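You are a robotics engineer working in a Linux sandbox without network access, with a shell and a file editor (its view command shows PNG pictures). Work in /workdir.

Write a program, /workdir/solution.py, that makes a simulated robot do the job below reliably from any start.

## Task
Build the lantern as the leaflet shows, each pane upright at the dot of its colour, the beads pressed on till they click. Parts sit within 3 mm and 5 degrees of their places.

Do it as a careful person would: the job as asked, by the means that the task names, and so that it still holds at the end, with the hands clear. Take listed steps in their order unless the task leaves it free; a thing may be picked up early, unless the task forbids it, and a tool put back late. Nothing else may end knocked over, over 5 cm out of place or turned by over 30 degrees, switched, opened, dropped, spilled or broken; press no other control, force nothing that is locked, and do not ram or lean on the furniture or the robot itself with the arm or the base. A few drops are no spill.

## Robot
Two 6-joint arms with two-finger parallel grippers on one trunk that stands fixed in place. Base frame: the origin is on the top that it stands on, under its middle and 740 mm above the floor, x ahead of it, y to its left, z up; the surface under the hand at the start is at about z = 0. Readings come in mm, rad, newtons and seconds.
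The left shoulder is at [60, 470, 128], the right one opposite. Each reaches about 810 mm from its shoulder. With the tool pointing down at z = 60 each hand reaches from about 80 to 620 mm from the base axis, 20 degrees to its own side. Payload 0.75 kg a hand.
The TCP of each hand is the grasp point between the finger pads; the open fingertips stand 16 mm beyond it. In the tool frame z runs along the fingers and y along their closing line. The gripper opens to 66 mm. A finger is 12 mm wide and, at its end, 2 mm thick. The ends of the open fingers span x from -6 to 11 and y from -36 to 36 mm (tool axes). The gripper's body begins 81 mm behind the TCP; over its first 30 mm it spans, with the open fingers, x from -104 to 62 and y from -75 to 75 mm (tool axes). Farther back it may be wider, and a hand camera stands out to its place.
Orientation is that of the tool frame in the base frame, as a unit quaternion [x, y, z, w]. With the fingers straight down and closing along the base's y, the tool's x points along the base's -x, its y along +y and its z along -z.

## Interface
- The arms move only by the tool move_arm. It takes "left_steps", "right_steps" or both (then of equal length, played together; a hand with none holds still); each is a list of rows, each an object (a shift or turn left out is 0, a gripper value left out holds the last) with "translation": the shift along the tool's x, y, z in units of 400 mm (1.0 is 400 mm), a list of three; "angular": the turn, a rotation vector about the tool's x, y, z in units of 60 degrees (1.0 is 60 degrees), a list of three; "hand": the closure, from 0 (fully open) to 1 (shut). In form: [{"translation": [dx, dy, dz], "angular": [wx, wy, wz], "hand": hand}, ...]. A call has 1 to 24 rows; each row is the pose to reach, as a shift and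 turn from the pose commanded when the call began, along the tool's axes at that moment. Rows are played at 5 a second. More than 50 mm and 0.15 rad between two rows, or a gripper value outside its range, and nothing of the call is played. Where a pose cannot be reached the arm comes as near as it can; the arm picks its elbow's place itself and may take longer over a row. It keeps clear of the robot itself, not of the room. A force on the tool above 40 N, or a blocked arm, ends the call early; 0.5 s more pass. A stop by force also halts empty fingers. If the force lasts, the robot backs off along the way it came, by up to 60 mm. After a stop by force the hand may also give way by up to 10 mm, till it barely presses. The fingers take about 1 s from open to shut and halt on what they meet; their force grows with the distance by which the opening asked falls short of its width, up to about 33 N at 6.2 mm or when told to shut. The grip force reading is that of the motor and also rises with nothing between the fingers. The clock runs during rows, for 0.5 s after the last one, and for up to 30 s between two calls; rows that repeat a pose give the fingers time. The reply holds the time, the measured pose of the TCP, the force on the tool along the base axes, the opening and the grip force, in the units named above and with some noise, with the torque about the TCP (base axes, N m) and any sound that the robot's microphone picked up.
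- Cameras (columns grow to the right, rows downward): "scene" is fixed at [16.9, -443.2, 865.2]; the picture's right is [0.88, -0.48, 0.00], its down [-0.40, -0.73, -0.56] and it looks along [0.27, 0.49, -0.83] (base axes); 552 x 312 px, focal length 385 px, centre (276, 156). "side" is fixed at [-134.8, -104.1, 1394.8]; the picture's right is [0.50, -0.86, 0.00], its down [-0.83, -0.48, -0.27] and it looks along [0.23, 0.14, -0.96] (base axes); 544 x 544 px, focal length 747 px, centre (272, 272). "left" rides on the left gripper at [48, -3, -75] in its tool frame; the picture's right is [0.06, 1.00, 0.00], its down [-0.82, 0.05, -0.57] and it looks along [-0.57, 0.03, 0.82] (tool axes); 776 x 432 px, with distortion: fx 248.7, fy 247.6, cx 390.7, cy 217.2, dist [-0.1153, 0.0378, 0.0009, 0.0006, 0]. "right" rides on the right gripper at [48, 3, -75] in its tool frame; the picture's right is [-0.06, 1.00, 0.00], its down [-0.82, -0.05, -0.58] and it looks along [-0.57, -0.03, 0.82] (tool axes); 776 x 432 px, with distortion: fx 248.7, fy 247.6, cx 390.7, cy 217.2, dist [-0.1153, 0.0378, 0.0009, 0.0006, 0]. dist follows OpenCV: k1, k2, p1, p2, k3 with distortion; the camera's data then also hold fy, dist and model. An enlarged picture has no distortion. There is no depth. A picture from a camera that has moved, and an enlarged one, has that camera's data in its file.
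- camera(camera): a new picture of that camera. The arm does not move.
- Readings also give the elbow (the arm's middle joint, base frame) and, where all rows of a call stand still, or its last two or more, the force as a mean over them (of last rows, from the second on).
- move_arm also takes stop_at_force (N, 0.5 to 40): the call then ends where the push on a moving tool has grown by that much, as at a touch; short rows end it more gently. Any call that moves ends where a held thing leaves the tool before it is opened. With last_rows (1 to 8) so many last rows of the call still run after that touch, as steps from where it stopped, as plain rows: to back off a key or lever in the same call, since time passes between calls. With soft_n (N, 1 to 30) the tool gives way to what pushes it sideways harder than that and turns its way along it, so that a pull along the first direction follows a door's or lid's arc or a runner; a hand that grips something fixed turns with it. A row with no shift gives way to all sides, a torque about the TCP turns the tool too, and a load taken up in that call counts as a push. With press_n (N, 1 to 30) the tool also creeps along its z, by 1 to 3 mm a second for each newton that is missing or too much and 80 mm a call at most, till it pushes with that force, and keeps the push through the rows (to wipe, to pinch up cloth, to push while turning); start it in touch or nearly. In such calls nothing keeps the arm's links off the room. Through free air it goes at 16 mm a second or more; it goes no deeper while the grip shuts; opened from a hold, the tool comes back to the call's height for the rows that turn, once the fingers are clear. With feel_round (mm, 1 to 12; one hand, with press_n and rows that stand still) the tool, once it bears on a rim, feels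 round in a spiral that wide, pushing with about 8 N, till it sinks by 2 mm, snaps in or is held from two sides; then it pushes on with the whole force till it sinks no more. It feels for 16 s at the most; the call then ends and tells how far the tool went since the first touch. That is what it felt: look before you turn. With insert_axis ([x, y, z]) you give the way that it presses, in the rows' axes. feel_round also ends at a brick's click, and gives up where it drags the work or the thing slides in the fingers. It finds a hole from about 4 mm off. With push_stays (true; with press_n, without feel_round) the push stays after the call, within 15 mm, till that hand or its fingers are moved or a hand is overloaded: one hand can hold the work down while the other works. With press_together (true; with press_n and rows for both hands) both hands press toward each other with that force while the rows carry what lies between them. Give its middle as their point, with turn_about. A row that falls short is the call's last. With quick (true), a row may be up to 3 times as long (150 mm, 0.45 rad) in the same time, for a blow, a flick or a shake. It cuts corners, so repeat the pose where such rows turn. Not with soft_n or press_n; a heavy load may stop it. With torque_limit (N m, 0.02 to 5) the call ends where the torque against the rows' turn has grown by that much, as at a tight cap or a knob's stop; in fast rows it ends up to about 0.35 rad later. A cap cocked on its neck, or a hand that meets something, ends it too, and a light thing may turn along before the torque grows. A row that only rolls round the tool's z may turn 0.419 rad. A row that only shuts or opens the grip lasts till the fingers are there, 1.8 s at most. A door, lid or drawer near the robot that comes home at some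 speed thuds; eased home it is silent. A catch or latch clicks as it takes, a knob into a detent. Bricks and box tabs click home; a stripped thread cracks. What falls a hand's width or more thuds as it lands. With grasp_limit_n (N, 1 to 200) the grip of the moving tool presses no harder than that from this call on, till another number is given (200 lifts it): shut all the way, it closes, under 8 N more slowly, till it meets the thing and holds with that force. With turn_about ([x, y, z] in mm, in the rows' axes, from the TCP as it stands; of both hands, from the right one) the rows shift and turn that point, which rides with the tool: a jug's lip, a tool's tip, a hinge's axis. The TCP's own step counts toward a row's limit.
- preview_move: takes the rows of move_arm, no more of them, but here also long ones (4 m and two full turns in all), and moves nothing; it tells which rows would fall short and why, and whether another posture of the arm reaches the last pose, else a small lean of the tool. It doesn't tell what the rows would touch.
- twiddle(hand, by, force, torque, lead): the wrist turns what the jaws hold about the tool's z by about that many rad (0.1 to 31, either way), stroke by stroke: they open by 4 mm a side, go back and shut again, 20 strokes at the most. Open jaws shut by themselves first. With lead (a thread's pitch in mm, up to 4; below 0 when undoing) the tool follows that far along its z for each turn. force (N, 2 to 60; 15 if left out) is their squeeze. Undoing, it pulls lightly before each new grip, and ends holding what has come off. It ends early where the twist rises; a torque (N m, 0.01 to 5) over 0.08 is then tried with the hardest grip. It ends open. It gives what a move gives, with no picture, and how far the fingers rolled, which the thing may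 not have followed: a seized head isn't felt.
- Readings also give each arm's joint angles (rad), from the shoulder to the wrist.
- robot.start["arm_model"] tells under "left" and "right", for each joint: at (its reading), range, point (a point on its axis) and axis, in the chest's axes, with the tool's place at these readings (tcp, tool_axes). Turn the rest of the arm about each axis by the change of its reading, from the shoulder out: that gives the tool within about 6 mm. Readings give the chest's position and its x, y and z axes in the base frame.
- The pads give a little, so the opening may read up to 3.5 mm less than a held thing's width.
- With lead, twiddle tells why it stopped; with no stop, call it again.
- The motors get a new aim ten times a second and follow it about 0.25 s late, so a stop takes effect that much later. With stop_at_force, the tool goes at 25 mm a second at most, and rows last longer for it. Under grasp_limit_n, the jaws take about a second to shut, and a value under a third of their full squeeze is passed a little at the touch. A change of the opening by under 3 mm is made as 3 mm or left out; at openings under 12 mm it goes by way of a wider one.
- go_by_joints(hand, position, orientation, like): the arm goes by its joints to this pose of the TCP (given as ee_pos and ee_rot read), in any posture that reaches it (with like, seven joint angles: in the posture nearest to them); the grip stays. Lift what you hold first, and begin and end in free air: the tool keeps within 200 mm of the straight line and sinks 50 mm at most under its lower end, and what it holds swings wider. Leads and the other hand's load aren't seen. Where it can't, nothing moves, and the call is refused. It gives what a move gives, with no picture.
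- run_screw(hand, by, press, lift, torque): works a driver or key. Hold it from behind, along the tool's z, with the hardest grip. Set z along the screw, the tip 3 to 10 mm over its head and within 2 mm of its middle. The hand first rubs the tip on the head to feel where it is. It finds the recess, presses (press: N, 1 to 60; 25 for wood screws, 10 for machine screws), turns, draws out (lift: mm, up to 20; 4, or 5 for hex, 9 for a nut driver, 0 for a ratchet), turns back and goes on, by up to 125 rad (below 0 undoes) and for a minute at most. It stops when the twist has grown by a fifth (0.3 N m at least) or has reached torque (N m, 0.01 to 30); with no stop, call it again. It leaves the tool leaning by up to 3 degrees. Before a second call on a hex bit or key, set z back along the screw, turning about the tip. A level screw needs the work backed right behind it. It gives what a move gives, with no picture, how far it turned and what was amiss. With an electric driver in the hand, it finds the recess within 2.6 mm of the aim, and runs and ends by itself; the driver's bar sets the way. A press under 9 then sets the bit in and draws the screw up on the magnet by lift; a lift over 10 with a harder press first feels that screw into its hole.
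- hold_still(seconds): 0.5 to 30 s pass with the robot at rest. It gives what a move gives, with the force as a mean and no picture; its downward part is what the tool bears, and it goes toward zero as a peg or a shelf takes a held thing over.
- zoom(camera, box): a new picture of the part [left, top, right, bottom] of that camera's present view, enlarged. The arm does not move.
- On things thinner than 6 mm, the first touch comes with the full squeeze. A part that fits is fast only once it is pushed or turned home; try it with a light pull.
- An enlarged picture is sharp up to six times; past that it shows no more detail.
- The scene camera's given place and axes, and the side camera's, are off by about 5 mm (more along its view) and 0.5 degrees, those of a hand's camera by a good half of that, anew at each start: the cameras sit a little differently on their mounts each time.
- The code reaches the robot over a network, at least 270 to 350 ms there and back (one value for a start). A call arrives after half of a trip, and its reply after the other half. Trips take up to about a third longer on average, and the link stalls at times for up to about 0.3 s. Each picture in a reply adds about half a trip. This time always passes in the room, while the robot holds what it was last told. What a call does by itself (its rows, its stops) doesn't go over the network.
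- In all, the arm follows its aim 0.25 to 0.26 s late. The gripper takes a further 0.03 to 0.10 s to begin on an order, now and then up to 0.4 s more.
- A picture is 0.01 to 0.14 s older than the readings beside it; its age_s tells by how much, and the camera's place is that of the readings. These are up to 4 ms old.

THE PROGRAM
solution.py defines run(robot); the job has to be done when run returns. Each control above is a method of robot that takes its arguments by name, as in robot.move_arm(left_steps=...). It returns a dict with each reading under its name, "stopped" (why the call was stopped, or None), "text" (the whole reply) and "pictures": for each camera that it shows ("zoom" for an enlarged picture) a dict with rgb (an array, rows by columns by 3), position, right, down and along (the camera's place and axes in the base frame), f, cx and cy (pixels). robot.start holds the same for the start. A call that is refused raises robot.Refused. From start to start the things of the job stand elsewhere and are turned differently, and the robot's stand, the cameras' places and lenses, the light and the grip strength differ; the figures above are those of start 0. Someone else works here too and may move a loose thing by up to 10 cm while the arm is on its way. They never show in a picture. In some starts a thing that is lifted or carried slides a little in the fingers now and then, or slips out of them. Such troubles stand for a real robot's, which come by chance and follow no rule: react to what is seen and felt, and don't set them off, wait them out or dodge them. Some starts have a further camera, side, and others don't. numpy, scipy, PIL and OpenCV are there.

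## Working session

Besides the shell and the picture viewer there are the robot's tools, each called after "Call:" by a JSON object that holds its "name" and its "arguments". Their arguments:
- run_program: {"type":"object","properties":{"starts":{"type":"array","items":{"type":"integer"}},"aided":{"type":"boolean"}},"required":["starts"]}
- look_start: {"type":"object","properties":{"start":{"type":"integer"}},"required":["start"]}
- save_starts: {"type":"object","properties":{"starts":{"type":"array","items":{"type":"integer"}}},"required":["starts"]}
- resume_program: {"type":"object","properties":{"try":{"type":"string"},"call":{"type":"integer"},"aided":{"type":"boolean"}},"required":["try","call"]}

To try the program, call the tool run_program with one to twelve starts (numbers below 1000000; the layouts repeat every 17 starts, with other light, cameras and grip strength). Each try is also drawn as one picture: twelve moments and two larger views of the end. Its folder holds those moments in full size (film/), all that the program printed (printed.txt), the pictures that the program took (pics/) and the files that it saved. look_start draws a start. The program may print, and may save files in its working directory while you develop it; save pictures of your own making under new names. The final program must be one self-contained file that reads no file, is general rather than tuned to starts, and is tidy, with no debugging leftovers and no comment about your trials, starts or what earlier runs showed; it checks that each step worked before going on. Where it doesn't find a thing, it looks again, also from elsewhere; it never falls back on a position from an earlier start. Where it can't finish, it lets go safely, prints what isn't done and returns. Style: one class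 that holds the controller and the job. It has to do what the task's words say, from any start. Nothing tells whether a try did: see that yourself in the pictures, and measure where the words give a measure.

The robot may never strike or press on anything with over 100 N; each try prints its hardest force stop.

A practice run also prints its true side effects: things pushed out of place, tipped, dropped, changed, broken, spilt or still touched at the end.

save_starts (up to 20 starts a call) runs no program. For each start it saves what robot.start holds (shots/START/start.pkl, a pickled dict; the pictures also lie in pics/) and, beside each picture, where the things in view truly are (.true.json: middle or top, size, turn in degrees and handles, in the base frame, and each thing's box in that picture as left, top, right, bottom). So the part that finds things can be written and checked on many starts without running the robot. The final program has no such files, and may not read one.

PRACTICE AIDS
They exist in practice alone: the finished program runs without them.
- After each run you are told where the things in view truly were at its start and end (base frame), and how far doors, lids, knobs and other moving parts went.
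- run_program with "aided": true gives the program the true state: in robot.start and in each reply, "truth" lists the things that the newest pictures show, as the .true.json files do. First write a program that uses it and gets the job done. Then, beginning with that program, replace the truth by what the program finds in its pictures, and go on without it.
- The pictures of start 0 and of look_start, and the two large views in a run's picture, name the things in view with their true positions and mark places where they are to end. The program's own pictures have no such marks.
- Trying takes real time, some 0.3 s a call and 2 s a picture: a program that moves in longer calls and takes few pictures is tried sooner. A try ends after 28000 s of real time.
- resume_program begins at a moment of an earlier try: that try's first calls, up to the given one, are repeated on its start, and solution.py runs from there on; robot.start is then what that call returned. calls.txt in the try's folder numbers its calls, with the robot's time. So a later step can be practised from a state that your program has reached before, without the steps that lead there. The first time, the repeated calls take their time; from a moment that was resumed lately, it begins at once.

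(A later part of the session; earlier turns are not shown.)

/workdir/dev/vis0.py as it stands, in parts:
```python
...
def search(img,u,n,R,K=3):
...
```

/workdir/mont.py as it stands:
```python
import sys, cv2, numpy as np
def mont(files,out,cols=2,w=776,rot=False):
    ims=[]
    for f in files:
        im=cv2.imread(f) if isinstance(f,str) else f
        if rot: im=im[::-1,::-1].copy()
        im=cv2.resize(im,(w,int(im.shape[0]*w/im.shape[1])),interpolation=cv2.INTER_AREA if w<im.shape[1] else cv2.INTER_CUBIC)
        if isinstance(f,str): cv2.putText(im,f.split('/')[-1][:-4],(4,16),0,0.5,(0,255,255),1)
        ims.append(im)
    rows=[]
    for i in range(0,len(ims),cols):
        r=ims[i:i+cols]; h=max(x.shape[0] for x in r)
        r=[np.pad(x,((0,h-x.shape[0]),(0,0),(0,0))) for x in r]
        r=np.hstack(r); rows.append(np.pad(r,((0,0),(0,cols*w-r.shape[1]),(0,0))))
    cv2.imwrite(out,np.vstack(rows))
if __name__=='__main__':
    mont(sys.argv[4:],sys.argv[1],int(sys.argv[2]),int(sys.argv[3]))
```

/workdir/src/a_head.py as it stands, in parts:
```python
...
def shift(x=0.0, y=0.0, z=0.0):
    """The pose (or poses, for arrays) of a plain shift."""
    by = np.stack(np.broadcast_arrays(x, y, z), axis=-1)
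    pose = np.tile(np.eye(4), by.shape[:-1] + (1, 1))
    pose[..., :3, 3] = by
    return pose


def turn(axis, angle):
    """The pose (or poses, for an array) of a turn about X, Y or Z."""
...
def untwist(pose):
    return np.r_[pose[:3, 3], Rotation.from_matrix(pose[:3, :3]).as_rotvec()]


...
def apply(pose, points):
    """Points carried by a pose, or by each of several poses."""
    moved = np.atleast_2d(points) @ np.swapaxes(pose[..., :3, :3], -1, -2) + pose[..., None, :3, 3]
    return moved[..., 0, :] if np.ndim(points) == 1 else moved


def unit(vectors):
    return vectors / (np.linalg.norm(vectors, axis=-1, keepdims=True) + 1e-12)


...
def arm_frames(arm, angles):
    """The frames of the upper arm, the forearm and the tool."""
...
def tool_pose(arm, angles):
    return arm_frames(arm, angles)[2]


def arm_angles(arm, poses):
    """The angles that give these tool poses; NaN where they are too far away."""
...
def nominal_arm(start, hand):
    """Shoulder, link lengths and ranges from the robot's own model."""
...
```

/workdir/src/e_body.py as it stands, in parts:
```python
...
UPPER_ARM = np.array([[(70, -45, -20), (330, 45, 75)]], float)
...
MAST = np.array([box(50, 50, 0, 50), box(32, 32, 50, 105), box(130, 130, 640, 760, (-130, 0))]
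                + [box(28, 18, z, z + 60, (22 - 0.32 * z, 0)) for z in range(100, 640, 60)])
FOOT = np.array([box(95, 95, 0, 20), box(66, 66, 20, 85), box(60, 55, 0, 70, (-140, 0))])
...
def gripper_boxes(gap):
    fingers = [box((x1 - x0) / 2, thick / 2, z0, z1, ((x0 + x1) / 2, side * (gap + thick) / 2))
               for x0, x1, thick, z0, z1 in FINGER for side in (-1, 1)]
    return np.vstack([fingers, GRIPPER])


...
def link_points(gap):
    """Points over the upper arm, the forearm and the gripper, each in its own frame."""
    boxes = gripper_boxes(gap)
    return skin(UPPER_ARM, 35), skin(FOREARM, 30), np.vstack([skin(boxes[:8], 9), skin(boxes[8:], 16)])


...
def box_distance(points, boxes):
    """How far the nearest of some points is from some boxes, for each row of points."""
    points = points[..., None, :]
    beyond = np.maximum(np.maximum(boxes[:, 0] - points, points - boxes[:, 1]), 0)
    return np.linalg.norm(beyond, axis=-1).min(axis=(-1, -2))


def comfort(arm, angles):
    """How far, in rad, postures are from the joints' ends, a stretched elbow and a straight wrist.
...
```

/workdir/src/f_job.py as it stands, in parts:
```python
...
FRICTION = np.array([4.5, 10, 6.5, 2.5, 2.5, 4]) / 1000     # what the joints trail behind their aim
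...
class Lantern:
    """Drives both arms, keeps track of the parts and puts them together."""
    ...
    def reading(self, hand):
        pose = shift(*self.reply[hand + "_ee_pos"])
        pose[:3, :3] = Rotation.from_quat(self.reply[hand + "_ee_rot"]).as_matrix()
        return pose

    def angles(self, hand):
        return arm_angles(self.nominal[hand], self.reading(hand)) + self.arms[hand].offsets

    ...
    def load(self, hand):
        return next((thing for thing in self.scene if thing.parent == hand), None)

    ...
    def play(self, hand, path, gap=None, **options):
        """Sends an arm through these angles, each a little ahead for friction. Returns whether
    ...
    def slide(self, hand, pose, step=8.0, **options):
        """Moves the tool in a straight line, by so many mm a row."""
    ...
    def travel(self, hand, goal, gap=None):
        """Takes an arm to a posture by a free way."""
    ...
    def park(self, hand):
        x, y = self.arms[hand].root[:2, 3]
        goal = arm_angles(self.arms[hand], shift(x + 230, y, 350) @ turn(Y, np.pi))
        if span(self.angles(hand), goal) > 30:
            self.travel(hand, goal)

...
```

View /workdir/m1.png

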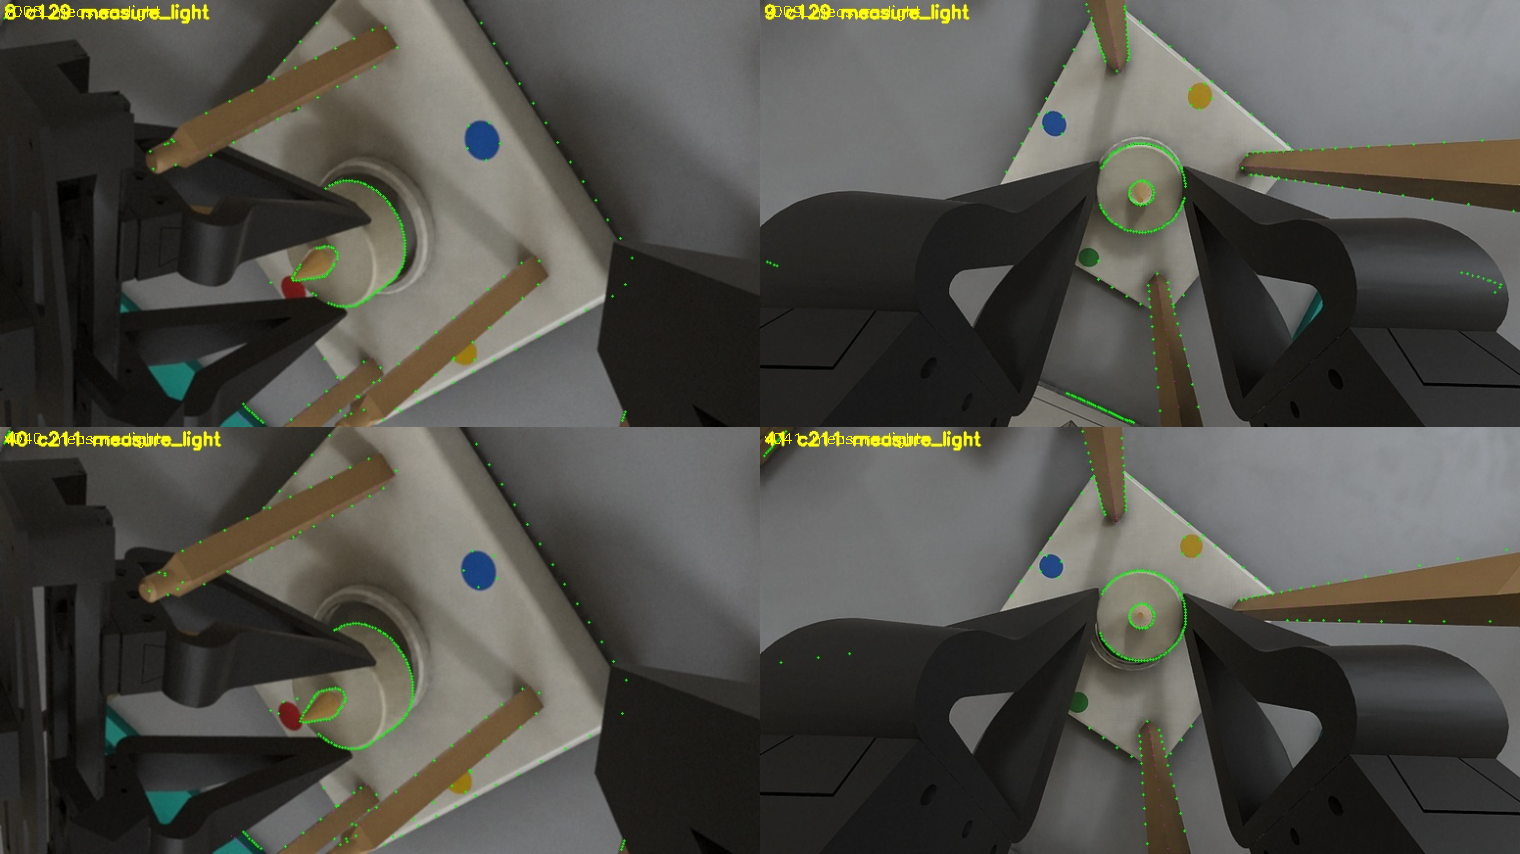

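```bash
cd /workdir/runs/021_start5 && python3 /workdir/mont.py /workdir/m1.png 2 760 v119_measure_pane.jpg v120_measure_pane.jpg v124_measure_pane.jpg v125_measure_pane.jpg; cd /workdir; dev/lg 021_start5 'choose|close_on|insert|NOTE|settle' 150; dev/lg 021_start5 . 120 | grep -B3 'insert' | grep ' at ' | tr '\n' ';' | cut -c1-2500
```

```text
69 choose light left at (412.9 199.8 0|0 0 0) tilt 0
76 close_on gap 35.6 force 29.7 (-0.1 0 21.8|-155.9 89.8 -0.4)
100 insert True
100 choose post left at (424.5 72.8 0|0 0 86.3) tilt 10
109 close_on gap 23.0 force 29.8 (-13.2 0 81.3|-122.2 121.5 -10.2)
135 insert True
135 choose post left at (315.8 66.0 0|0 0 66.2) tilt 10
144 close_on gap 23.0 force 30.3 (-12.6 0 82.8|-179.3 -0.3 -15.4)
170 insert True
170 choose post left at (299.8 121.0 0|0 0 71.3) tilt 10
181 close_on gap 23.0 force 30.4 (-13.6 0 80.9|178.8 0.6 15.6)
206 insert True
206 choose post left at (265.9 194.0 0|0 0 86.9) tilt 10
215 close_on gap 23.0 force 29.9 (-12.6 0 81.9|122.3 121.7 10.4)
242 insert True
242 choose pane right at (411.0 -177.3 6.0|-0.1 -0.4 153.0) tilt 20
250 close_on gap 1.8 force 30.0 (-26.9 0 79.3|-177.1 -0.2 -31.4)
276 insert True
276 choose pane right at (458.9 -88.6 8.8|0.3 1.4 153.3) tilt 10
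288 close_on gap 1.8 force 30.0 (-12.1 0 79.5|0.3 170.2 0.7)
325 insert True
325 choose pane right at (434.9 -130.8 9.7|-0.4 -1.6 152.9) tilt 50
334 close_on gap 1.8 force 29.8 (-26.1 0 57.2|0 130.3 -0.3)
354 close_on gap 1.8 force 29.9 (-50.2 0 66.4|-168.6 -0.2 -61.7)
381 insert False
404 insert False
430 insert False
461 insert False
484 insert False
506 insert False
528 insert False
96 at (0.3 0.8 1.9|0.2 0.1 -0.2) F [1.3, -0.3, 12.8] gap 35.6;97 at (0.1 1.0 1.6|0.3 0.2 -0.2) F [1.6, 1.3, 16.1] gap 35.6;131 at (-0.1 0 6.5|0.1 0.2 -0.2) F [-0.6, -0.5, 4.1] gap 23.0;132 at (-0.3 0 0.8|0.1 0.2 -0.2) F [-0.4, -0.3, 4.6] gap 23.0;166 at (0.9 -0.1 6.0|0.1 0 -0.3) F [1.2, -3.0, 4.8] gap 23.0;167 at (1.3 -0.1 1.0|0.1 -0.2 -0.3) F [1.1, -2.0, 8.0] gap 23.0;202 at (1.4 -0.7 1.2|0.2 -0.6 -0.4) F [1.3, -1.4, 4.8] gap 23.0;203 at (1.8 -0.7 0.2|0.1 -0.7 -0.4) F [1.3, -3.1, 6.6] gap 23.0;238 at (0.6 0.2 2.3|0 0 0.3) F [2.2, -1.1, 5.3] gap 23.0;239 at (0.4 0.1 0.3|0 0 0.3) F [2.8, -3.5, 7.9] gap 23.0;272 at (-0.5 -1.6 2.1|-0.4 -0.2 0) F [1.0, 1.6, 4.1] gap 1.8;273 at (-0.4 -1.5 0.5|-0.5 -0.2 -0.2) F [1.5, 3.3, 6.3] gap 1.8;321 at (-0.4 -1.6 6.7|-0.9 0.6 -0.3) F [0.1, 1.6, 4.4] gap 1.8;322 at (0.1 -1.6 -0.4|-0.8 0.5 0) F [-0.1, 2.1, 7.0] gap 1.8;377 at (0.7 0.1 2.8|-0.1 0.1 -0.1) F [2.7, -0.5, 9.2] gap 1.8;378 at (0.7 0.2 2.8|-0.1 0.1 -0.1) F [2.6, 0.5, 12.4] gap 1.8;379 at (0.9 0.4 2.9|0.1 0 0) F [2.7, 0.6, 17.0] gap 1.8;400 at (0.9 0.8 3.5|0.1 -0.1 -0.4) F [3.2, -1.5, 12.0] gap 1.8;401 at (0.9 1.3 3.5|0.4 -0.2 -0.3) F [4.0, -0.8, 16.0] gap 1.8;402 at (1.1 1.5 3.6|0.5 -0.3 -0.1) F [2.8, 1.3, 18.5] gap 1.8;426 at (-0.5 -0.6 9.5|-0.2 0 -0.2) F [1.4, -2.5, 4.0] gap 1.8;427 at (-0.1 -1.3 4.2|-0.3 -0.4 -0.4) F [-0.1, 1.7, 8.9] gap 1.8;428 at (0.1 -1.7 4.3|-0.4 -0.4 -0.4) F [-1.3, 0.3, 14.2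] gap 1.8;457 at (-0.3 -0.9 2.7|-0.1 0.6 -0.4) F [1.8, 0, 6.8] gap 1.8;458 at (0 -0.5 2.7|0.1 0.4 -0.4) F [1.7, 0.4, 11.1] gap 1.8;459 at (0.2 0 2.7|0.2 0.2 -0.5) F [0.7, 5.4, 15.3] gap 1.8;480 at (0.6 0.1 3.0|0.2 0.1 0.1) F [2.2, -0.3, 10.6] gap 1.8;481 at (0.9 0.3 3.0|0.3 0 0.2) F [2.2, -0.3, 13.8] gap 1.8;482 at (1.0 0.8 3.2|0.6 -0.1 0.3) F [3.0, 1.6, 19.6] gap 1.8;502 at (0.2 0.4 8.2|0.3 0.1 0) F [1.1, -0.9, 3.8] gap 1.8;503 at (0.6 0.8 4.1|0.3 -0.1 0) F [3.7, -1.3, 12.8] gap 1.8;504 at (0.9 1.0 4.2|0.3 -0.3 0.1) F [3.0, -0.1, 17.6] gap 1.8;524 at (0 0.3 10.2|0.2 0.2 0) F [1.1, -2.0, 3.6] gap 1.8;525 at (0.4 0.7 4.3|0.5 0.1 0) F [1.9, -0.8, 10.6] gap 1.8;526 at (0.6 0.7 4.4|0.4 0 0.1) F [2.2, 0.4, 15.5] gap 1.8;
```

View /workdir/m1.png

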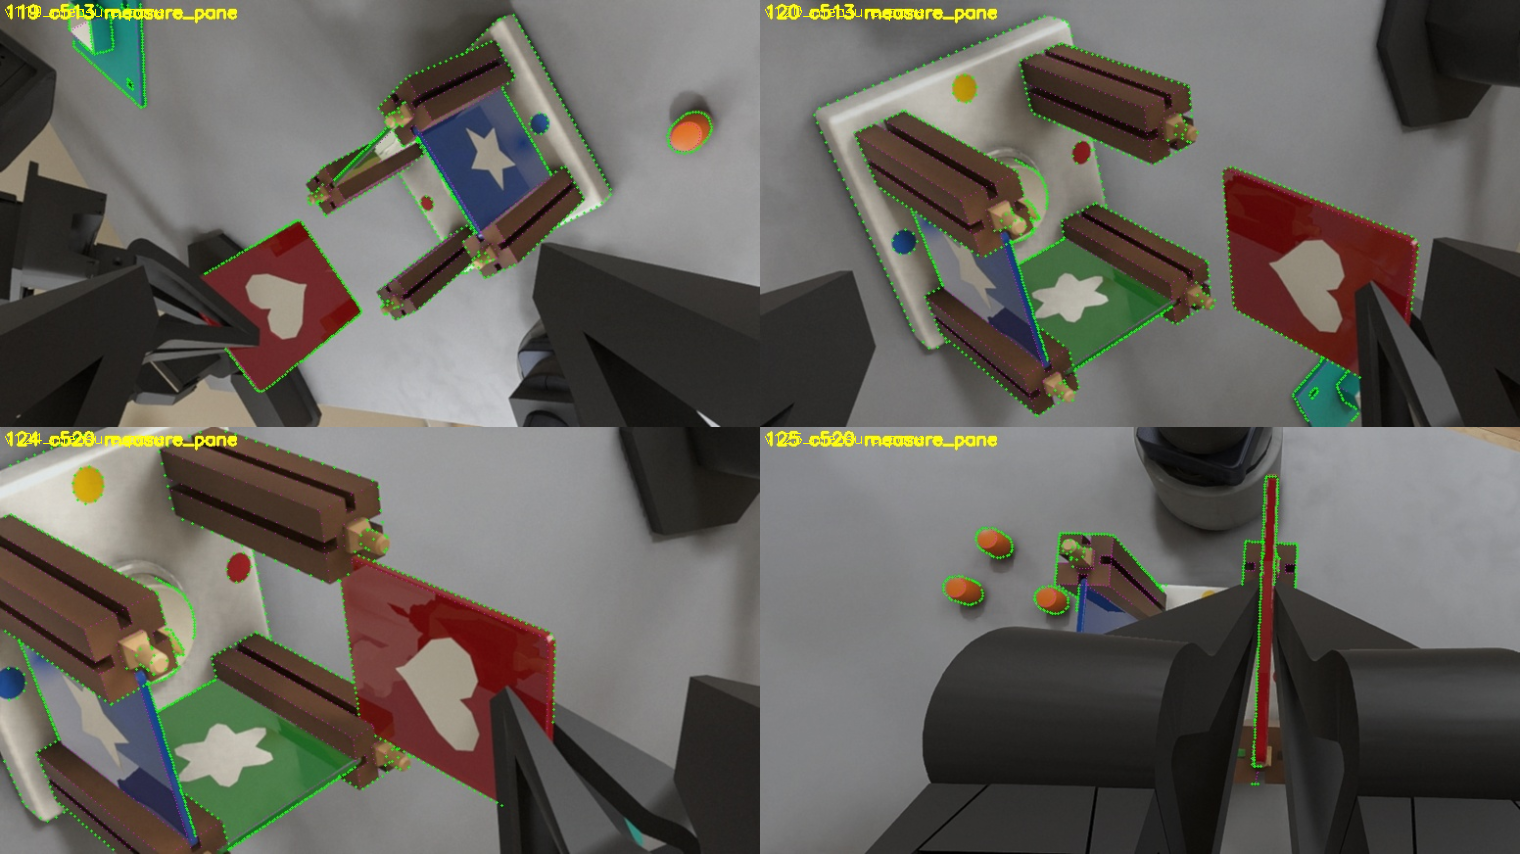

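```bash
cd /workdir && cp solution.py dev/stub.py && cat > solution.py <<'E'
import sys; sys.path[:0]=['/workdir/src','/workdir/dev']
import f_job as M, wrap as Wr, numpy as np, pickle
from f_job import *
def run(robot):
    s=M.Lantern(robot); rng=np.random.default_rng(1); D=[]; P=[]
    for hand in HANDS: s.play(hand, np.linspace(s.angles(hand), s.angles(hand) + (0, 0.3, 0, 0, 0, 0), 8))
    for hand in HANDS: s.park(hand)
    for hand in HANDS:
        arm=s.arms[hand]; sd=np.sign(arm.root[1,3]); d=s.drives[hand]
        for (x,y) in ((300,250),(380,0)):
            s.travel(hand,arm_angles(arm,shift(x,sd*y,330)@turn(Y,np.pi-0.2)@turn(Z,0.3)))
            g=d.goal.copy()
            for i in range(14):
                d.lead=rng.uniform(-1,1,6)*FRICTION*1.5; s.play(hand,[g]*3)
                D.append((hand,arm_angles(s.nominal[hand],d.aim),arm_angles(s.nominal[hand],s.reading(hand)),s.reply[hand+'_wrist_force'],s.reply[hand+'_torque'],s.reply[hand+'_joint angles']))
        s.park(hand)
    hand='left'; arm=s.arms[hand]; d=s.drives[hand]; s.floor=0
    n=0
    while n<260:
        if n%2: a=rng.uniform(-2.2,0.5); r=rng.uniform(110,260); p=arm.root[:2,3]+r*np.array([np.cos(a),np.sin(a)])
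        else: a=rng.uniform(-0.5,1.7); r=rng.uniform(60,170); p=r*np.array([np.cos(a),np.sin(a)])
        T=shift(*p,rng.choice([20,80,150]))@turn(Z,rng.uniform(0,7))@turn(Y,np.pi-rng.uniform(-0.6,0.6))
        q=arm_angles(arm,T)
        if not np.isfinite(q).all() or (q<arm.low+.05).any() or (q>arm.high-.05).any() or abs(q[3])>1.5 or q[4]<.2: continue
        out=T.copy(); v=p-(arm.root[:2,3] if n%2 else (-50,-30)); out[:2,3]+=130*unit(v); q0=arm_angles(arm,out)
        if not np.isfinite(q0).all(): continue
        path=np.vstack([np.linspace(d.goal,q0,7)[1:],np.linspace(q0,q,19)[1:]])
        rows=[untwist(inv(d.aim)@tool_pose(arm,a)) for a in path]
        try: r=robot.preview_move(left_steps=[{'translation':(m[:3]/400).tolist(),'angular':(m[3:]/(60*DEG)).tolist()} for m in rows])['text']
        except robot.Refused as e: r='REF '+str(e)
        P.append((path,r)); n+=1
    pickle.dump((D,P,s.nominal,s.fixtures),open('probe.pkl','wb'))
    for p in P[:4]: print(p[1][:500])
E
```

```text
(no output)
```

Call:
{"name": "run_program", "arguments": {"starts": [1]}}

```text
start 1: the program crashed; ended at 36 s after 21 calls; force stops 0; side effects: none; picture: runs/022_start1/film.png
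truly, at the start (base frame, mm): lantern base middle [370.0, -48.0, 62.0], turned 165.0 degrees; battery tea light middle [104.0, 27.0, 18.0], turned 174.0 degrees; grooved post middle [157.0, -27.0, 45.0], turned 104.0 degrees; grooved post middle [331.0, 222.0, 45.0], turned 179.0 degrees; grooved post middle [99.0, 82.0, 45.0], turned 111.0 degrees; grooved post middle [225.0, 111.0, 45.0], turned -28.0 degrees; lantern pane middle [368.0, -238.0, 51.0], turned -23.0 degrees; lantern pane middle [328.0, -333.0, 51.0], turned -23.0 degrees; lantern pane middle [386.0, -194.0, 51.0], turned -23.0 degrees; lantern pane middle [347.0, -287.0, 51.0], turned -23.0 degrees; lantern roof middle [535.0, 275.0, 21.0], turned 175.0 degrees; cap bead middle [54.0, -143.0, 9.0], turned 136.0 degrees; cap bead middle [129.0, -117.0, 9.0], turned -74.0 degrees; cap bead middle [266.0, -127.0, 9.0], turned 50.0 degrees; cap bead middle [161.0, -252.0, 9.0], turned 68.0 degrees; slotted block middle [358.0, -262.0, 11.0], turned -113.0 degrees
truly, at the end (base frame, mm): lantern base middle [370.0, -48.0, 62.0], turned 165.0 degrees; battery tea light middle [104.0, 27.0, 18.0], turned 174.0 degrees; grooved post middle [157.0, -27.0, 45.0], turned 104.0 degrees; grooved post middle [331.0, 222.0, 45.0], turned 179.0 degrees; grooved post middle [99.0, 82.0, 45.0], turned 111.0 degrees; grooved post middle [225.0, 111.0, 45.0], turned -28.0 degrees; lantern pane middle [368.0, -238.0, 51.0], turned -23.0 degrees; lantern pane middle [328.0, -333.0, 51.0], turned -23.0 degrees; lantern pane middle [386.0, -194.0, 51.0], turned -23.0 degrees; lantern pane middle [347.0, -287.0, 51.0], turned -23.0 degrees; lantern roof middle [535.0, 275.0, 21.0], turned 175.0 degrees; cap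 bead middle [54.0, -143.0, 9.0], turned 136.0 degrees; cap bead middle [129.0, -117.0, 9.0], turned -74.0 degrees; cap bead middle [266.0, -127.0, 9.0], turned 50.0 degrees; cap bead middle [161.0, -252.0, 9.0], turned 68.0 degrees; slotted block middle [358.0, -262.0, 11.0], turned -113.0 degrees
Traceback (most recent call last):
  File "solution.py", line 11, in run
    s.travel(hand,arm_angles(arm,shift(x,sd*y,330)@turn(Y,np.pi-0.2)@turn(Z,0.3)))
    ~~~~~~~~^^^^^^^^^^^^^^^^^^^^^^^^^^^^^^^^^^^^^^^^^^^^^^^^^^^^^^^^^^^^^^^^^^^^^^
  File "/workdir/src/f_job.py", line 157, in travel
    for stop in self.route(hand, goal):
                ~~~~~~~~~~^^^^^^^^^^^^
  File "/workdir/src/f_job.py", line 207, in route
    at_ends = self.clearance(hand, ends, obstacles=obstacles)
  File "/workdir/src/f_job.py", line 200, in clearance
    room = np.minimum(room, tree.query(points, distance_upper_bound=ROOM + 10 + extra)[0].min(axis=1) - extra)
                            ~~~~~~~~~~^^^^^^^^^^^^^^^^^^^^^^^^^^^^^^^^^^^^^^^^^^^^^^^^
  File "scipy/spatial/_ckdtree.pyx", line 794, in scipy.spatial._ckdtree.cKDTree.query
ValueError: 'x' must be finite, check for nan or inf values
```

```bash
cd /workdir && sed -i 's/((300,250),(380,0))/((300,300),(300,80))/; s/shift(x,sd\*y,330)/shift(x,sd*y,295)/' solution.py && python3 - <<'E'
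import sys; sys.path[:0]=['src','dev']
import pickle,numpy as np
from f_job import *
st=pickle.load(open('shots/1/start.pkl','rb'))
for h in HANDS:
    a=nominal_arm(st,h); sd=np.sign(a.root[1,3])
    for x,y in ((300,300),(300,80)): print(arm_angles(a,shift(x,sd*y,295)@turn(Y,np.pi-0.2)@turn(Z,0.3)))
E
```

```text
[-0.70449985  1.67402289 -1.47732358  0.12914704  1.61389308 -0.38898552]
[-1.09681506  1.03768566 -0.69977024  0.18308112  1.81250479 -0.74430028]
[ 0.70391395  1.67446851 -1.47790837 -0.12905632  1.61368109  0.98843309]
[ 1.09660232  1.03874067 -0.70158014 -0.18302543  1.81172598  1.34423852]
```

Call:
{"name": "run_program", "arguments": {"starts": [1]}}

```text
start 1: the program ran to its end; ended at 209 s after 330 calls; force stops 0; side effects: none; picture: runs/023_start1/film.png
truly, at the start (base frame, mm): lantern base middle [370.0, -48.0, 62.0], turned 165.0 degrees; battery tea light middle [104.0, 27.0, 18.0], turned 174.0 degrees; grooved post middle [157.0, -27.0, 45.0], turned 104.0 degrees; grooved post middle [331.0, 222.0, 45.0], turned 179.0 degrees; grooved post middle [99.0, 82.0, 45.0], turned 111.0 degrees; grooved post middle [225.0, 111.0, 45.0], turned -28.0 degrees; lantern pane middle [368.0, -238.0, 51.0], turned -23.0 degrees; lantern pane middle [328.0, -333.0, 51.0], turned -23.0 degrees; lantern pane middle [386.0, -194.0, 51.0], turned -23.0 degrees; lantern pane middle [347.0, -287.0, 51.0], turned -23.0 degrees; lantern roof middle [535.0, 275.0, 21.0], turned 175.0 degrees; cap bead middle [54.0, -143.0, 9.0], turned 136.0 degrees; cap bead middle [129.0, -117.0, 9.0], turned -74.0 degrees; cap bead middle [266.0, -127.0, 9.0], turned 50.0 degrees; cap bead middle [161.0, -252.0, 9.0], turned 68.0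 degrees; slotted block middle [358.0, -262.0, 11.0], turned -113.0 degrees
truly, at the end (base frame, mm): lantern base middle [370.0, -48.0, 62.0], turned 165.0 degrees; battery tea light middle [104.0, 27.0, 18.0], turned 174.0 degrees; grooved post middle [157.0, -27.0, 45.0], turned 104.0 degrees; grooved post middle [331.0, 222.0, 45.0], turned 179.0 degrees; grooved post middle [99.0, 82.0, 45.0], turned 111.0 degrees; grooved post middle [225.0, 111.0, 45.0], turned -28.0 degrees; lantern pane middle [368.0, -238.0, 51.0], turned -23.0 degrees; lantern pane middle [328.0, -333.0, 51.0], turned -23.0 degrees; lantern pane middle [386.0, -194.0, 51.0], turned -23.0 degrees; lantern pane middle [347.0, -287.0, 51.0], turned -23.0 degrees; lantern roof middle [535.0, 275.0, 21.0], turned 175.0 degrees; cap bead middle [54.0, -143.0, 9.0], turned 136.0 degrees; cap bead middle [129.0, -117.0, 9.0], turned -74.0 degrees; cap bead middle [266.0, -127.0, 9.0], turned 50.0 degrees; cap bead middle [161.0, -252.0, 9.0], turned 68.0 degrees; slotted block middle [358.0, -262.0, 11.0], turned -113.0 degrees
every row is in reach
every row is in reach
every row is in reach
every row is in reach
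```

```bash
cd /workdir && cp dev/stub.py solution.py && cat > /tmp/p1.py <<'E'
import sys; sys.path[:0]=['src','dev']
import pickle,numpy as np,re
np.set_printoptions(precision=2,suppress=True,linewidth=200)
from f_job import *
D,P,nom,fix=pickle.load(open('runs/023_start1/probe.pkl','rb'))
def jac(arm,q):
    T=tool_pose(arm,q); J=[]
    for e in np.eye(6):
        U=tool_pose(arm,q+1e-5*e); J.append(np.r_[(U-T)[:3,3]/1000,untwist(U@inv(T))[3:]]/1e-5)
    return np.array(J).T
for k in range(4):
    d=D[k*14:k*14+14]
    dq=np.array([c-r for h,c,r,f,t,j in d]); tau=np.array([jac(nom[h],r).T@np.r_[f,t] for h,c,r,f,t,j in d])
    print(d[0][0],d[0][2]); 
    print(' K',np.array([np.polyfit(dq[:,i],tau[:,i],1)[0] for i in range(6)]),'corr',np.array([np.corrcoef(dq[:,i],tau[:,i])[0,1] for i in range(6)]),'range',np.ptp(tau,axis=0)/2)
from collections import Counter
print(Counter(re.sub(r'[\d.]+','#',p[1])[:130] for p in P).most_common(8))
print([p[1] for p in P if 'body' in p[1]][:2])
E
python3 /tmp/p1.py
```

```text
left [-0.71  1.67 -1.49  0.14  1.61 -0.4 ]
 K [ -70.05  -41.07 -383.2    17.57  -10.15   -7.42] corr [-0.83 -0.54 -0.81  0.19 -0.03 -0.35] range [0.53 1.03 2.65 0.37 1.46 0.15]
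left [-1.1   1.03 -0.7   0.18  1.81 -0.75]
 K [ -62.16  -30.12 -128.07  -42.57   -7.23   -8.56] corr [-0.55 -0.24 -0.45 -0.56 -0.02 -0.32] range [0.74 1.93 3.57 0.31 2.72 0.12]
right [ 0.71  1.67 -1.47 -0.13  1.62  0.99]
 K [ -33.58  -15.25 -203.59  -33.41   42.54   -5.3 ] corr [-0.58 -0.16 -0.77 -0.54  0.11 -0.29] range [0.37 0.88 2.2  0.31 1.31 0.13]
right [ 1.11  1.04 -0.71 -0.19  1.81  1.35]
 K [-21.51 -43.38 -93.96   9.05 -52.85  -8.59] corr [-0.24 -0.32 -0.36  0.17 -0.21 -0.62] range [0.54 1.87 2.77 0.25 2.16 0.13]
[('every row is in reach', 188), ('left hand would fall short: row #, #, #, #, #, #, #, #, #, #, #, #, #, #, #, #, #, #, # (row #: joint # at its end (# is at the sh', 17), ('left hand would fall short: row #, #, #, #, #, #, #, #, #, #, #, #, #, #, #, #, #, #, #, # (row #: joint # at its end (# is at the', 15), ("left hand would fall short: row #, # (row #: the arm would meet the robot's body; short by # mm and # rad; no clear posture reache", 11), ("left hand would fall short: row # (row #: the arm would meet the robot's body; short by # mm and # rad; no clear posture reaches t", 7), ("left hand would fall short: row #, #, #, #, # (row #: the arm would meet the robot's body; short by # mm and # rad; no clear postu", 5), ("left hand would fall short: row #, #, # (row #: the arm would meet the robot's body; short by # mm and # rad; no clear posture rea", 5), ("left hand would fall short: row #, #, #, #, #, #, # (row #: the arm would meet the robot's body; short by # mm and # rad; no clear", 3)]
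["left hand would fall short: row 20, 21, 22, 23, 24 (row 20: the arm would meet the robot's body; short by 4.0 mm and 0.0 rad; no clear posture reaches the last pose from here)", "left hand would fall short: row 16, 17, 18, 19, 20, 21, 22, 23, 24 (row 16: the arm would meet the robot's body; short by 5.0 mm and 0.0 rad; no clear posture reaches the last pose from here)"]
```

```bash
cd /workdir && cat >> /tmp/p1.py <<'E'
print()
for name,mp in [('full',lambda J:np.linalg.inv(J.T)[:3]),('pos',lambda J:np.linalg.pinv(J[:3].T)),('pos3',lambda J:np.c_[np.linalg.inv(J[:3,:3].T),np.zeros((3,3))])]+[(f'damp{l}',lambda J,l=l:(np.linalg.solve(J@J.T+l*l*np.eye(6),J))[:3]) for l in (.03,.1,.2)]:
    A=[];b=[]
    for k in range(4):
        d=D[k*14:k*14+14]; dq=np.array([c-r for h,c,r,f,t,j in d]); dq-=dq.mean(0); F=np.array([x[3] for x in d]); F-=F.mean(0)
        for (h,c,r,f,t,j),q,ff in zip(d,dq,F): A.append(mp(jac(nom[h],r))*q); b.append(ff)
    A=np.vstack(A); b=np.concatenate(b); K=np.linalg.lstsq(A,b,rcond=None)[0]; print(name,K,'res',np.std(A@K-b),'of',np.std(b))
for x in D[:8]: print((x[1]-x[2])*1000,x[3],x[4])
E
python3 /tmp/p1.py | tail -n 14
```

```text
full [ -51.37 -115.11  -82.91   74.37  259.91    4.85] res 2.4872364535608154 of 4.124421728174355
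pos [ -80.23 -178.55 -360.8   -95.42 -350.05    0.  ] res 2.90727790043219 of 4.124421728174355
pos3 [-47.17 -86.42 -81.36   0.     0.     0.  ] res 3.503469582597503 of 4.124421728174355
damp0.03 [ -53.27 -119.51  -90.44  105.99  269.09    3.78] res 2.5542517876790773 of 4.124421728174355
damp0.1 [ -65.77 -138.03 -148.55  253.77  260.44    1.37] res 2.9897860742493436 of 4.124421728174355
damp0.2 [ -89.74 -189.09 -305.74  276.64  132.61    9.11] res 3.2763425173565 of 4.124421728174355
[ 3.31 15.85  6.16 -1.71  0.54  6.3 ] [6.0, -4.1, 4.4] [-0.01, 0.09, -0.07]
[ 6.76 -0.74 15.11 -2.86  3.44  5.54] [-3.7, 1.0, 1.0] [0.1, 0.0, 0.08]
[-0.7   9.93 10.9   2.15 -0.2   3.44] [-0.3, -1.3, 0.1] [0.04, -0.03, 0.02]
[-1.52  1.23 16.88  0.98 -4.87  9.1 ] [-4.4, 5.3, -6.4] [-0.12, -0.04, 0.03]
[10.35 16.2  12.01 -2.58 -4.53  4.46] [-0.3, -1.8, -2.6] [0.03, 0.2, -0.04]
[ 1.34  2.34 13.84  2.31 -5.03  1.01] [-4.7, 4.0, -6.1] [-0.06, 0.01, 0.06]
[-3.65 14.88 10.33  1.88 -2.06  2.39] [4.0, -2.4, 1.4] [0.15, 0.08, 0.04]
[ 3.47  7.12 16.8   5.43 -3.54 -1.19] [-1.4, -0.2, -3.3] [0.03, 0.12, 0.15]
```

```bash
cd /workdir && cat > /tmp/p2.py <<'E'
import sys; sys.path[:0]=['src','dev']
import pickle,numpy as np,re
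np.set_printoptions(precision=0,suppress=True,linewidth=200)
from f_job import *
D,P,nom,fix=pickle.load(open('runs/023_start1/probe.pkl','rb'))
arm=nom['left']; out=[]
def feats(q):
    u,f,t=arm_frames(arm,q); pts=apply(t,link_points(66)[2]); loc=pts-(*arm.root[:2,3],0)
    seg=lambda p,a,b:np.linalg.norm(p-a-np.clip((p-a)@(b-a)/((b-a)@(b-a)),0,1)[:,None]*(b-a),axis=1).min()
    ax=apply(t,np.array([(0,0,z) for z in range(-210,1,10)]))
    return np.array([box_distance(pts,MAST),box_distance(loc,FOOT),box_distance(apply(inv(u),pts),UPPER_ARM),np.hypot(*t[:2,3]),np.hypot(*(t[:2,3]-arm.root[:2,3])),t[2,3],
       np.hypot(*(ax[:,:2]-arm.root[:2,3]).T).min(),np.degrees(q[2]),np.degrees(q[4]),100*comfort(arm,q[None])[0]])
ok=[]
for i,(path,r) in enumerate(P):
    m=re.search(r"\(row (\d+): ([^;]*);",r)
    if m and 'body' in m[2]:
        k=int(m[1])-1; print(i%2,k,feats(path[k]))
    elif not m: ok.append(np.r_[i%2,feats(path[-1])])
ok=np.array(ok)
for c,col in((0,1),(1,2),(1,5)):
    o=ok[ok[:,0]==c]; print('ok',c); print(o[np.argsort(o[:,col])[:9],1:])
E
python3 /tmp/p2.py | sort -s -k1,1 | cut -c1-80
```

```text
 [   0.  206.  223.   62.  414.   20.  369. -102.   39.    8.]
 [   0.  358.  212.  121.  497.   20.  497.  -43.   95.   13.]
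 [   0.  320.  199.  103.  456.   80.  456.  -63.   88.    2.]
 [   0.  321.  169.   90.  431.  150.  431.  -56.  105.   -4.]
 [   0.  315.  209.   66.  414.  150.  414.  -60.  103.   16.]
 [   0.  313.  217.  112.  458.   20.  458.  -72.   71.   11.]
 [   0.  300.  226.   61.  422.  150.  398.  -83.   71.    4.]
 [   0.  329.  204.   80.  422.  150.  422.  -56.  105.   17.]]
 [ 279.   26.   88.  399.  164.   80.  164. -135.   65.    5.]
 [ 212.   29.   74.  351.  156.   80.  153. -139.   72.    2.]
 [ 432.   30.  114.  550.  179.   20.  179. -139.   54.   -0.]
 [ 416.   32.   77.  538.  159.   20.  159. -134.   61.   11.]
 [ 399.   37.   42.  525.  131.   80.  131. -140.   68.   14.]
 [ 415.   41.   81.  551.  155.   80.  155. -135.   69.    4.]
 [ 156.   44.  104.  282.  209.   20.  209. -133.   49.    1.]
 [ 266.   44.  105.  403.  195.   80.  162. -138.   56.    1.]]
 [ 342.   50.   64.  442.  113.  150.   95. -134.   85.    7.]
 [ 324.   56.   57.  390.  117.  150.   85. -135.   82.   16.]
 [ 284.   62.   85.  374.  127.  150.   81. -135.   78.    7.]
 [ 399.   37.   42.  525.  131.   80.  131. -140.   68.   14.]
 [ 333.   58.  100.  441.  132.  150.  132. -123.   93.   13.]
 [ 339.   69.   52.  459.  134.  150.   79. -139.   83.   -3.]
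 [ 362.   60.   83.  457.  135.  150.  125. -130.   81.    9.]
 [ 356.   52.   89.  442.  140.  150.  139. -129.   82.   11.]]
0 17 [  0. 349. 212. 112. 498.  20. 498. -54.  85.  13.]
0 22 [  0. 277. 212.  88. 388. 151. 388. -80.  89.  -1.]
0 17 [  0. 245. 215. 109. 389.  21. 389. -87.  72.   1.]
0 22 [  0. 266. 228.  76. 428.  20. 427. -88.  57.   4.]
0 18 [  0. 307. 192. 101. 446.  20. 446. -66.  83.   5.]
0 17 [  0. 351. 221. 104. 479.  20. 479. -52.  90.  12.]
0 5 [ 176.   20.   88.  274.  201.   20.  152. -147.   34.   15.]
0 22 [   0.  233.  230.   72.  406.   20.  381. -100.   49.   15.]
0 21 [  0. 254. 234. 121. 441.  20. 388. -99.  45.   2.]
0 23 [  0. 259. 223. 109. 413.  20. 413. -87.  64.  -3.]
0 21 [  0. 296. 219.  95. 430.  20. 430. -63.  91.  11.]
0 23 [  0. 233. 220. 101. 378.  20. 378. -99.  55.   4.]
0 23 [  0. 345. 214. 101. 503.  20. 503. -60.  74.  14.]
0 23 [  0. 306. 225.  63. 485.  20. 465. -78.  61.  15.]
1 19 [ 214.   37.   83.  323.  151.   85.  151. -136.   71.   -1.]
1 15 [ 182.   30.  109.  286.  191.   25.  169. -145.   48.   15.]
1 19 [ 370.   29.   93.  533.  171.   25.  171. -141.   48.    2.]
1 23 [ 224.   13.   60.  349.  133.   80.  133. -131.   81.    8.]
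1 22 [ 436.    7.   95.  560.  146.   22.  141. -147.   46.   13.]
1 20 [ 418.   21.   90.  557.  223.   23.  157. -146.   31.   13.]
1 19 [ 224.   27.   68.  323.  153.   84.  148. -140.   73.   13.]
1 22 [ 174.   26.  112.  303.  171.   21.  171. -141.   49.   11.]
1 23 [ 180.   28.  106.  291.  183.   20.  174. -143.   53.    3.]
1 22 [ 297.    6.  102.  407.  181.   21.  161. -145.   42.   16.]
1 20 [ 183.   23.  104.  303.  171.   22.  171. -139.   58.    1.]
1 23 [ 335.   13.   68.  449.  195.   20.  127. -153.   36.    2.]
1 5 [  0. 265. 219. 109. 380. 150. 380. -79.  89.  14.]
1 21 [ 285.   27.   30.  382.  126.   84.   97. -145.   65.   -2.]
1 22 [ 185.   22.  109.  320.  165.   21.  165. -144.   47.   14.]
1 21 [ 212.   25.   79.  323.  177.   24.  122. -151.   33.   14.]
1 22 [ 238.   19.   76.  345.  143.   82.  142. -140.   67.   -1.]
1 22 [ 190.   10.   86.  289.  187.   21.  146. -148.   37.   15.]
1 22 [ 373.   31.   93.  481.  133.   82.  133. -136.   73.    9.]
1 18 [ 159.   32.  109.  251.  245.   25.  177. -141.   25.    9.]
1 19 [ 235.   25.   57.  335.  140.   87.  140. -139.   68.   10.]
1 19 [ 395.   18.   83.  505.  156.   23.  156. -138.   60.   -0.]
1 22 [ 255.   17.   71.  422.  203.   21.  130. -152.   37.   12.]
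1 21 [ 374.   30.  106.  474.  188.   21.  174. -144.   52.   14.]
[[   0.  381.  220.   78.  507.   80.  507.  -49.   88.   12.]
[[ 275.    0.  110.  418.  142.   20.  142. -142.   54.   10.]
[[ 329.   48.   72.  417.  113.  150.  113. -128.   95.   13.]
ok 0
ok 1
ok 1
```

```bash
cd /workdir && cat > /tmp/p3.py <<'E'
import sys; sys.path[:0]=['src','dev']
import pickle,numpy as np,re
np.set_printoptions(precision=0,suppress=True,linewidth=200)
from f_job import *
D,P,nom,fix=pickle.load(open('runs/023_start1/probe.pkl','rb'))
arm=nom['left']; B=[];G=[]
for i,(path,r) in enumerate(P):
    m=re.search(r"\(row (\d+): ([^;]*);",r)
    if m and 'body' in m[2]: k=int(m[1])-1; B.append(path[k]); G+=list(path[6:k])
    elif not m: G+=list(path[6:])
B=tool_pose(arm,np.array(B)); G=tool_pose(arm,np.array(G))
for name,c in(('foot',arm.root[:2,3]),('mast',np.zeros(2))):
    b=B[np.linalg.norm(B[:,:2,3]-c,axis=1)<260]; g=G[np.linalg.norm(G[:,:2,3]-c,axis=1)<260]; res=[]
    for top in(0,20,50,80,128,200):
        seg=np.array([(*c,z) for z in np.linspace(0,top,12)])
        for nm,bx in [('all',gripper_boxes(66)),('shut',gripper_boxes(0)),('fing',gripper_boxes(66)[:8])]+[(f'ax{a},{e}',np.array([box(0,0,a,e)])) for a in(-200,-130,-80,-40,0) for e in(-130,-80,-40,0,16) if e>=a]:
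            db,dg=(box_distance(apply(inv(T),seg),bx) for T in(b,g)); res.append(((dg<db.max()).sum(),top,nm,db.min().round(),db.max().round(),dg.min().round()))
    print(name,len(b),len(g)); [print('  ',*r) for r in sorted(res)[:6]]
E
python3 /tmp/p3.py
```

```text
foot 24 1224
   36 20 all 102.0 129.0 109.0
   42 0 all 108.0 138.0 114.0
   49 50 all 88.0 118.0 95.0
   56 80 all 77.0 109.0 80.0
   81 80 shut 77.0 117.0 80.0
   116 128 all 30.0 106.0 34.0
mast 15 2217
   1580 0 ax-130,-130 154.0 321.0 157.0
   1580 0 ax-200,-130 154.0 321.0 157.0
   1667 20 ax-130,-130 136.0 312.0 139.0
   1667 20 ax-200,-130 136.0 312.0 139.0
   1686 0 ax-130,-80 124.0 290.0 127.0
   1686 0 ax-200,-80 124.0 290.0 127.0
```

```bash
cd /workdir && sed -i "s/b=B\[np.linalg.norm(B\[:,:2,3\]-c,axis=1)<260\]/b=B[np.linalg.norm(B[:,:2,3]-c,axis=1)<(260 if name=='foot' else 150)]/" /tmp/p3.py && python3 /tmp/p3.py | tail -n 7; cat > solution.py <<'E'
import sys; sys.path[:0]=['/workdir/src','/workdir/dev']
import f_job as M, wrap as Wr, numpy as np, pickle
from f_job import *
def run(robot):
    s=M.Lantern(robot); D=[]
    for hand in HANDS: s.play(hand, np.linspace(s.angles(hand), s.angles(hand) + (0, 0.3, 0, 0, 0, 0), 8))
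    for hand in HANDS: s.park(hand)
    s.floor=0
    for hand,x,y,yaw,tilt in (('left',300,400,0,0),('left',300,400,1.2,0.6),('left',300,400,0,-0.6),('left',470,110,-0.7,0.3),('left',470,110,0.8,0.5),('right',210,-400,0,0.1),('right',210,-400,1.3,-0.5)):
        arm=s.arms[hand]; d=s.drives[hand]
        T=shift(x,y,16)@turn(Z,yaw)@turn(Y,np.pi-tilt)
        if not comfort(arm,arm_angles(arm,np.array([T,shift(z=150)@T]))).min()>0: print('skip',x,y,yaw,tilt); continue
        s.travel(hand,arm_angles(arm,shift(z=150)@T),0); s.slide(hand,shift(z=25)@T); d.lead=d.lead*0; R=[]
        for z in range(22,-50,-4):
            if not s.slide(hand,shift(z=z)@T,2): break
            R.append((hand,arm_angles(s.nominal[hand],d.aim),arm_angles(s.nominal[hand],s.reading(hand)),s.reply[hand+'_wrist_force'],s.reply[hand+'_torque']))
            if R[-1][3][2]>26: break
        D.append(R); s.slide(hand,shift(z=150)@T); s.park(hand)
    pickle.dump((D,s.nominal),open('probe.pkl','wb'))
E
```

```text
mast 14 2217
   125 200 ax-40,-40 77.0 107.0 52.0
   129 200 ax-80,-40 77.0 102.0 44.0
   135 128 ax-40,-40 77.0 113.0 71.0
   151 200 ax-80,0 63.0 102.0 44.0
   152 200 ax-80,-80 78.0 110.0 45.0
   154 200 ax-40,0 63.0 107.0 52.0
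```

Call:
{"name": "run_program", "arguments": {"starts": [1]}}

```text
start 1: the program crashed; ended at 148 s after 71 calls; force stops 0; side effects: none; picture: runs/024_start1/film.png
truly, at the start (base frame, mm): lantern base middle [370.0, -48.0, 62.0], turned 165.0 degrees; battery tea light middle [104.0, 27.0, 18.0], turned 174.0 degrees; grooved post middle [157.0, -27.0, 45.0], turned 104.0 degrees; grooved post middle [331.0, 222.0, 45.0], turned 179.0 degrees; grooved post middle [99.0, 82.0, 45.0], turned 111.0 degrees; grooved post middle [225.0, 111.0, 45.0], turned -28.0 degrees; lantern pane middle [368.0, -238.0, 51.0], turned -23.0 degrees; lantern pane middle [328.0, -333.0, 51.0], turned -23.0 degrees; lantern pane middle [386.0, -194.0, 51.0], turned -23.0 degrees; lantern pane middle [347.0, -287.0, 51.0], turned -23.0 degrees; lantern roof middle [535.0, 275.0, 21.0], turned 175.0 degrees; cap bead middle [54.0, -143.0, 9.0], turned 136.0 degrees; cap bead middle [129.0, -117.0, 9.0], turned -74.0 degrees; cap bead middle [266.0, -127.0, 9.0], turned 50.0 degrees; cap bead middle [161.0, -252.0, 9.0], turned 68.0 degrees; slotted block middle [358.0, -262.0, 11.0], turned -113.0 degrees
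truly, at the end (base frame, mm): lantern base middle [370.0, -48.0, 62.0], turned 165.0 degrees; battery tea light middle [104.0, 27.0, 18.0], turned 174.0 degrees; grooved post middle [157.0, -27.0, 45.0], turned 104.0 degrees; grooved post middle [331.0, 222.0, 45.0], turned 179.0 degrees; grooved post middle [99.0, 82.0, 45.0], turned 111.0 degrees; grooved post middle [225.0, 111.0, 45.0], turned -28.0 degrees; lantern pane middle [368.0, -238.0, 51.0], turned -23.0 degrees; lantern pane middle [328.0, -333.0, 51.0], turned -23.0 degrees; lantern pane middle [386.0, -194.0, 51.0], turned -23.0 degrees; lantern pane middle [347.0, -287.0, 51.0], turned -23.0 degrees; lantern roof middle [535.0, 275.0, 21.0], turned 175.0 degrees; cap bead middle [54.0, -143.0, 9.0], turned 136.0 degrees; cap bead middle [129.0, -117.0, 9.0], turned -74.0 degrees; cap bead middle [266.0, -127.0, 9.0], turned 50.0 degrees; cap bead middle [161.0, -252.0, 9.0], turned 68.0 degrees; glue stick lid middle [600.0, 460.0, 76.0], turned -40.0 degrees
skip 300 400 1.2 0.6
skip 470 110 0.8 0.5
Traceback (most recent call last):
  File "solution.py", line 18, in run
    D.append(R); s.slide(hand,shift(z=150)@T); s.park(hand)
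                                               ~~~~~~^^^^^^
  File "/workdir/src/f_job.py", line 174, in park
    self.travel(hand, goal)
    ~~~~~~~~~~~^^^^^^^^^^^^
  File "/workdir/src/f_job.py", line 168, in travel
    raise RuntimeError(f"the {hand} arm didn't get where it was sent")
RuntimeError: the right arm didn't get where it was sent
```

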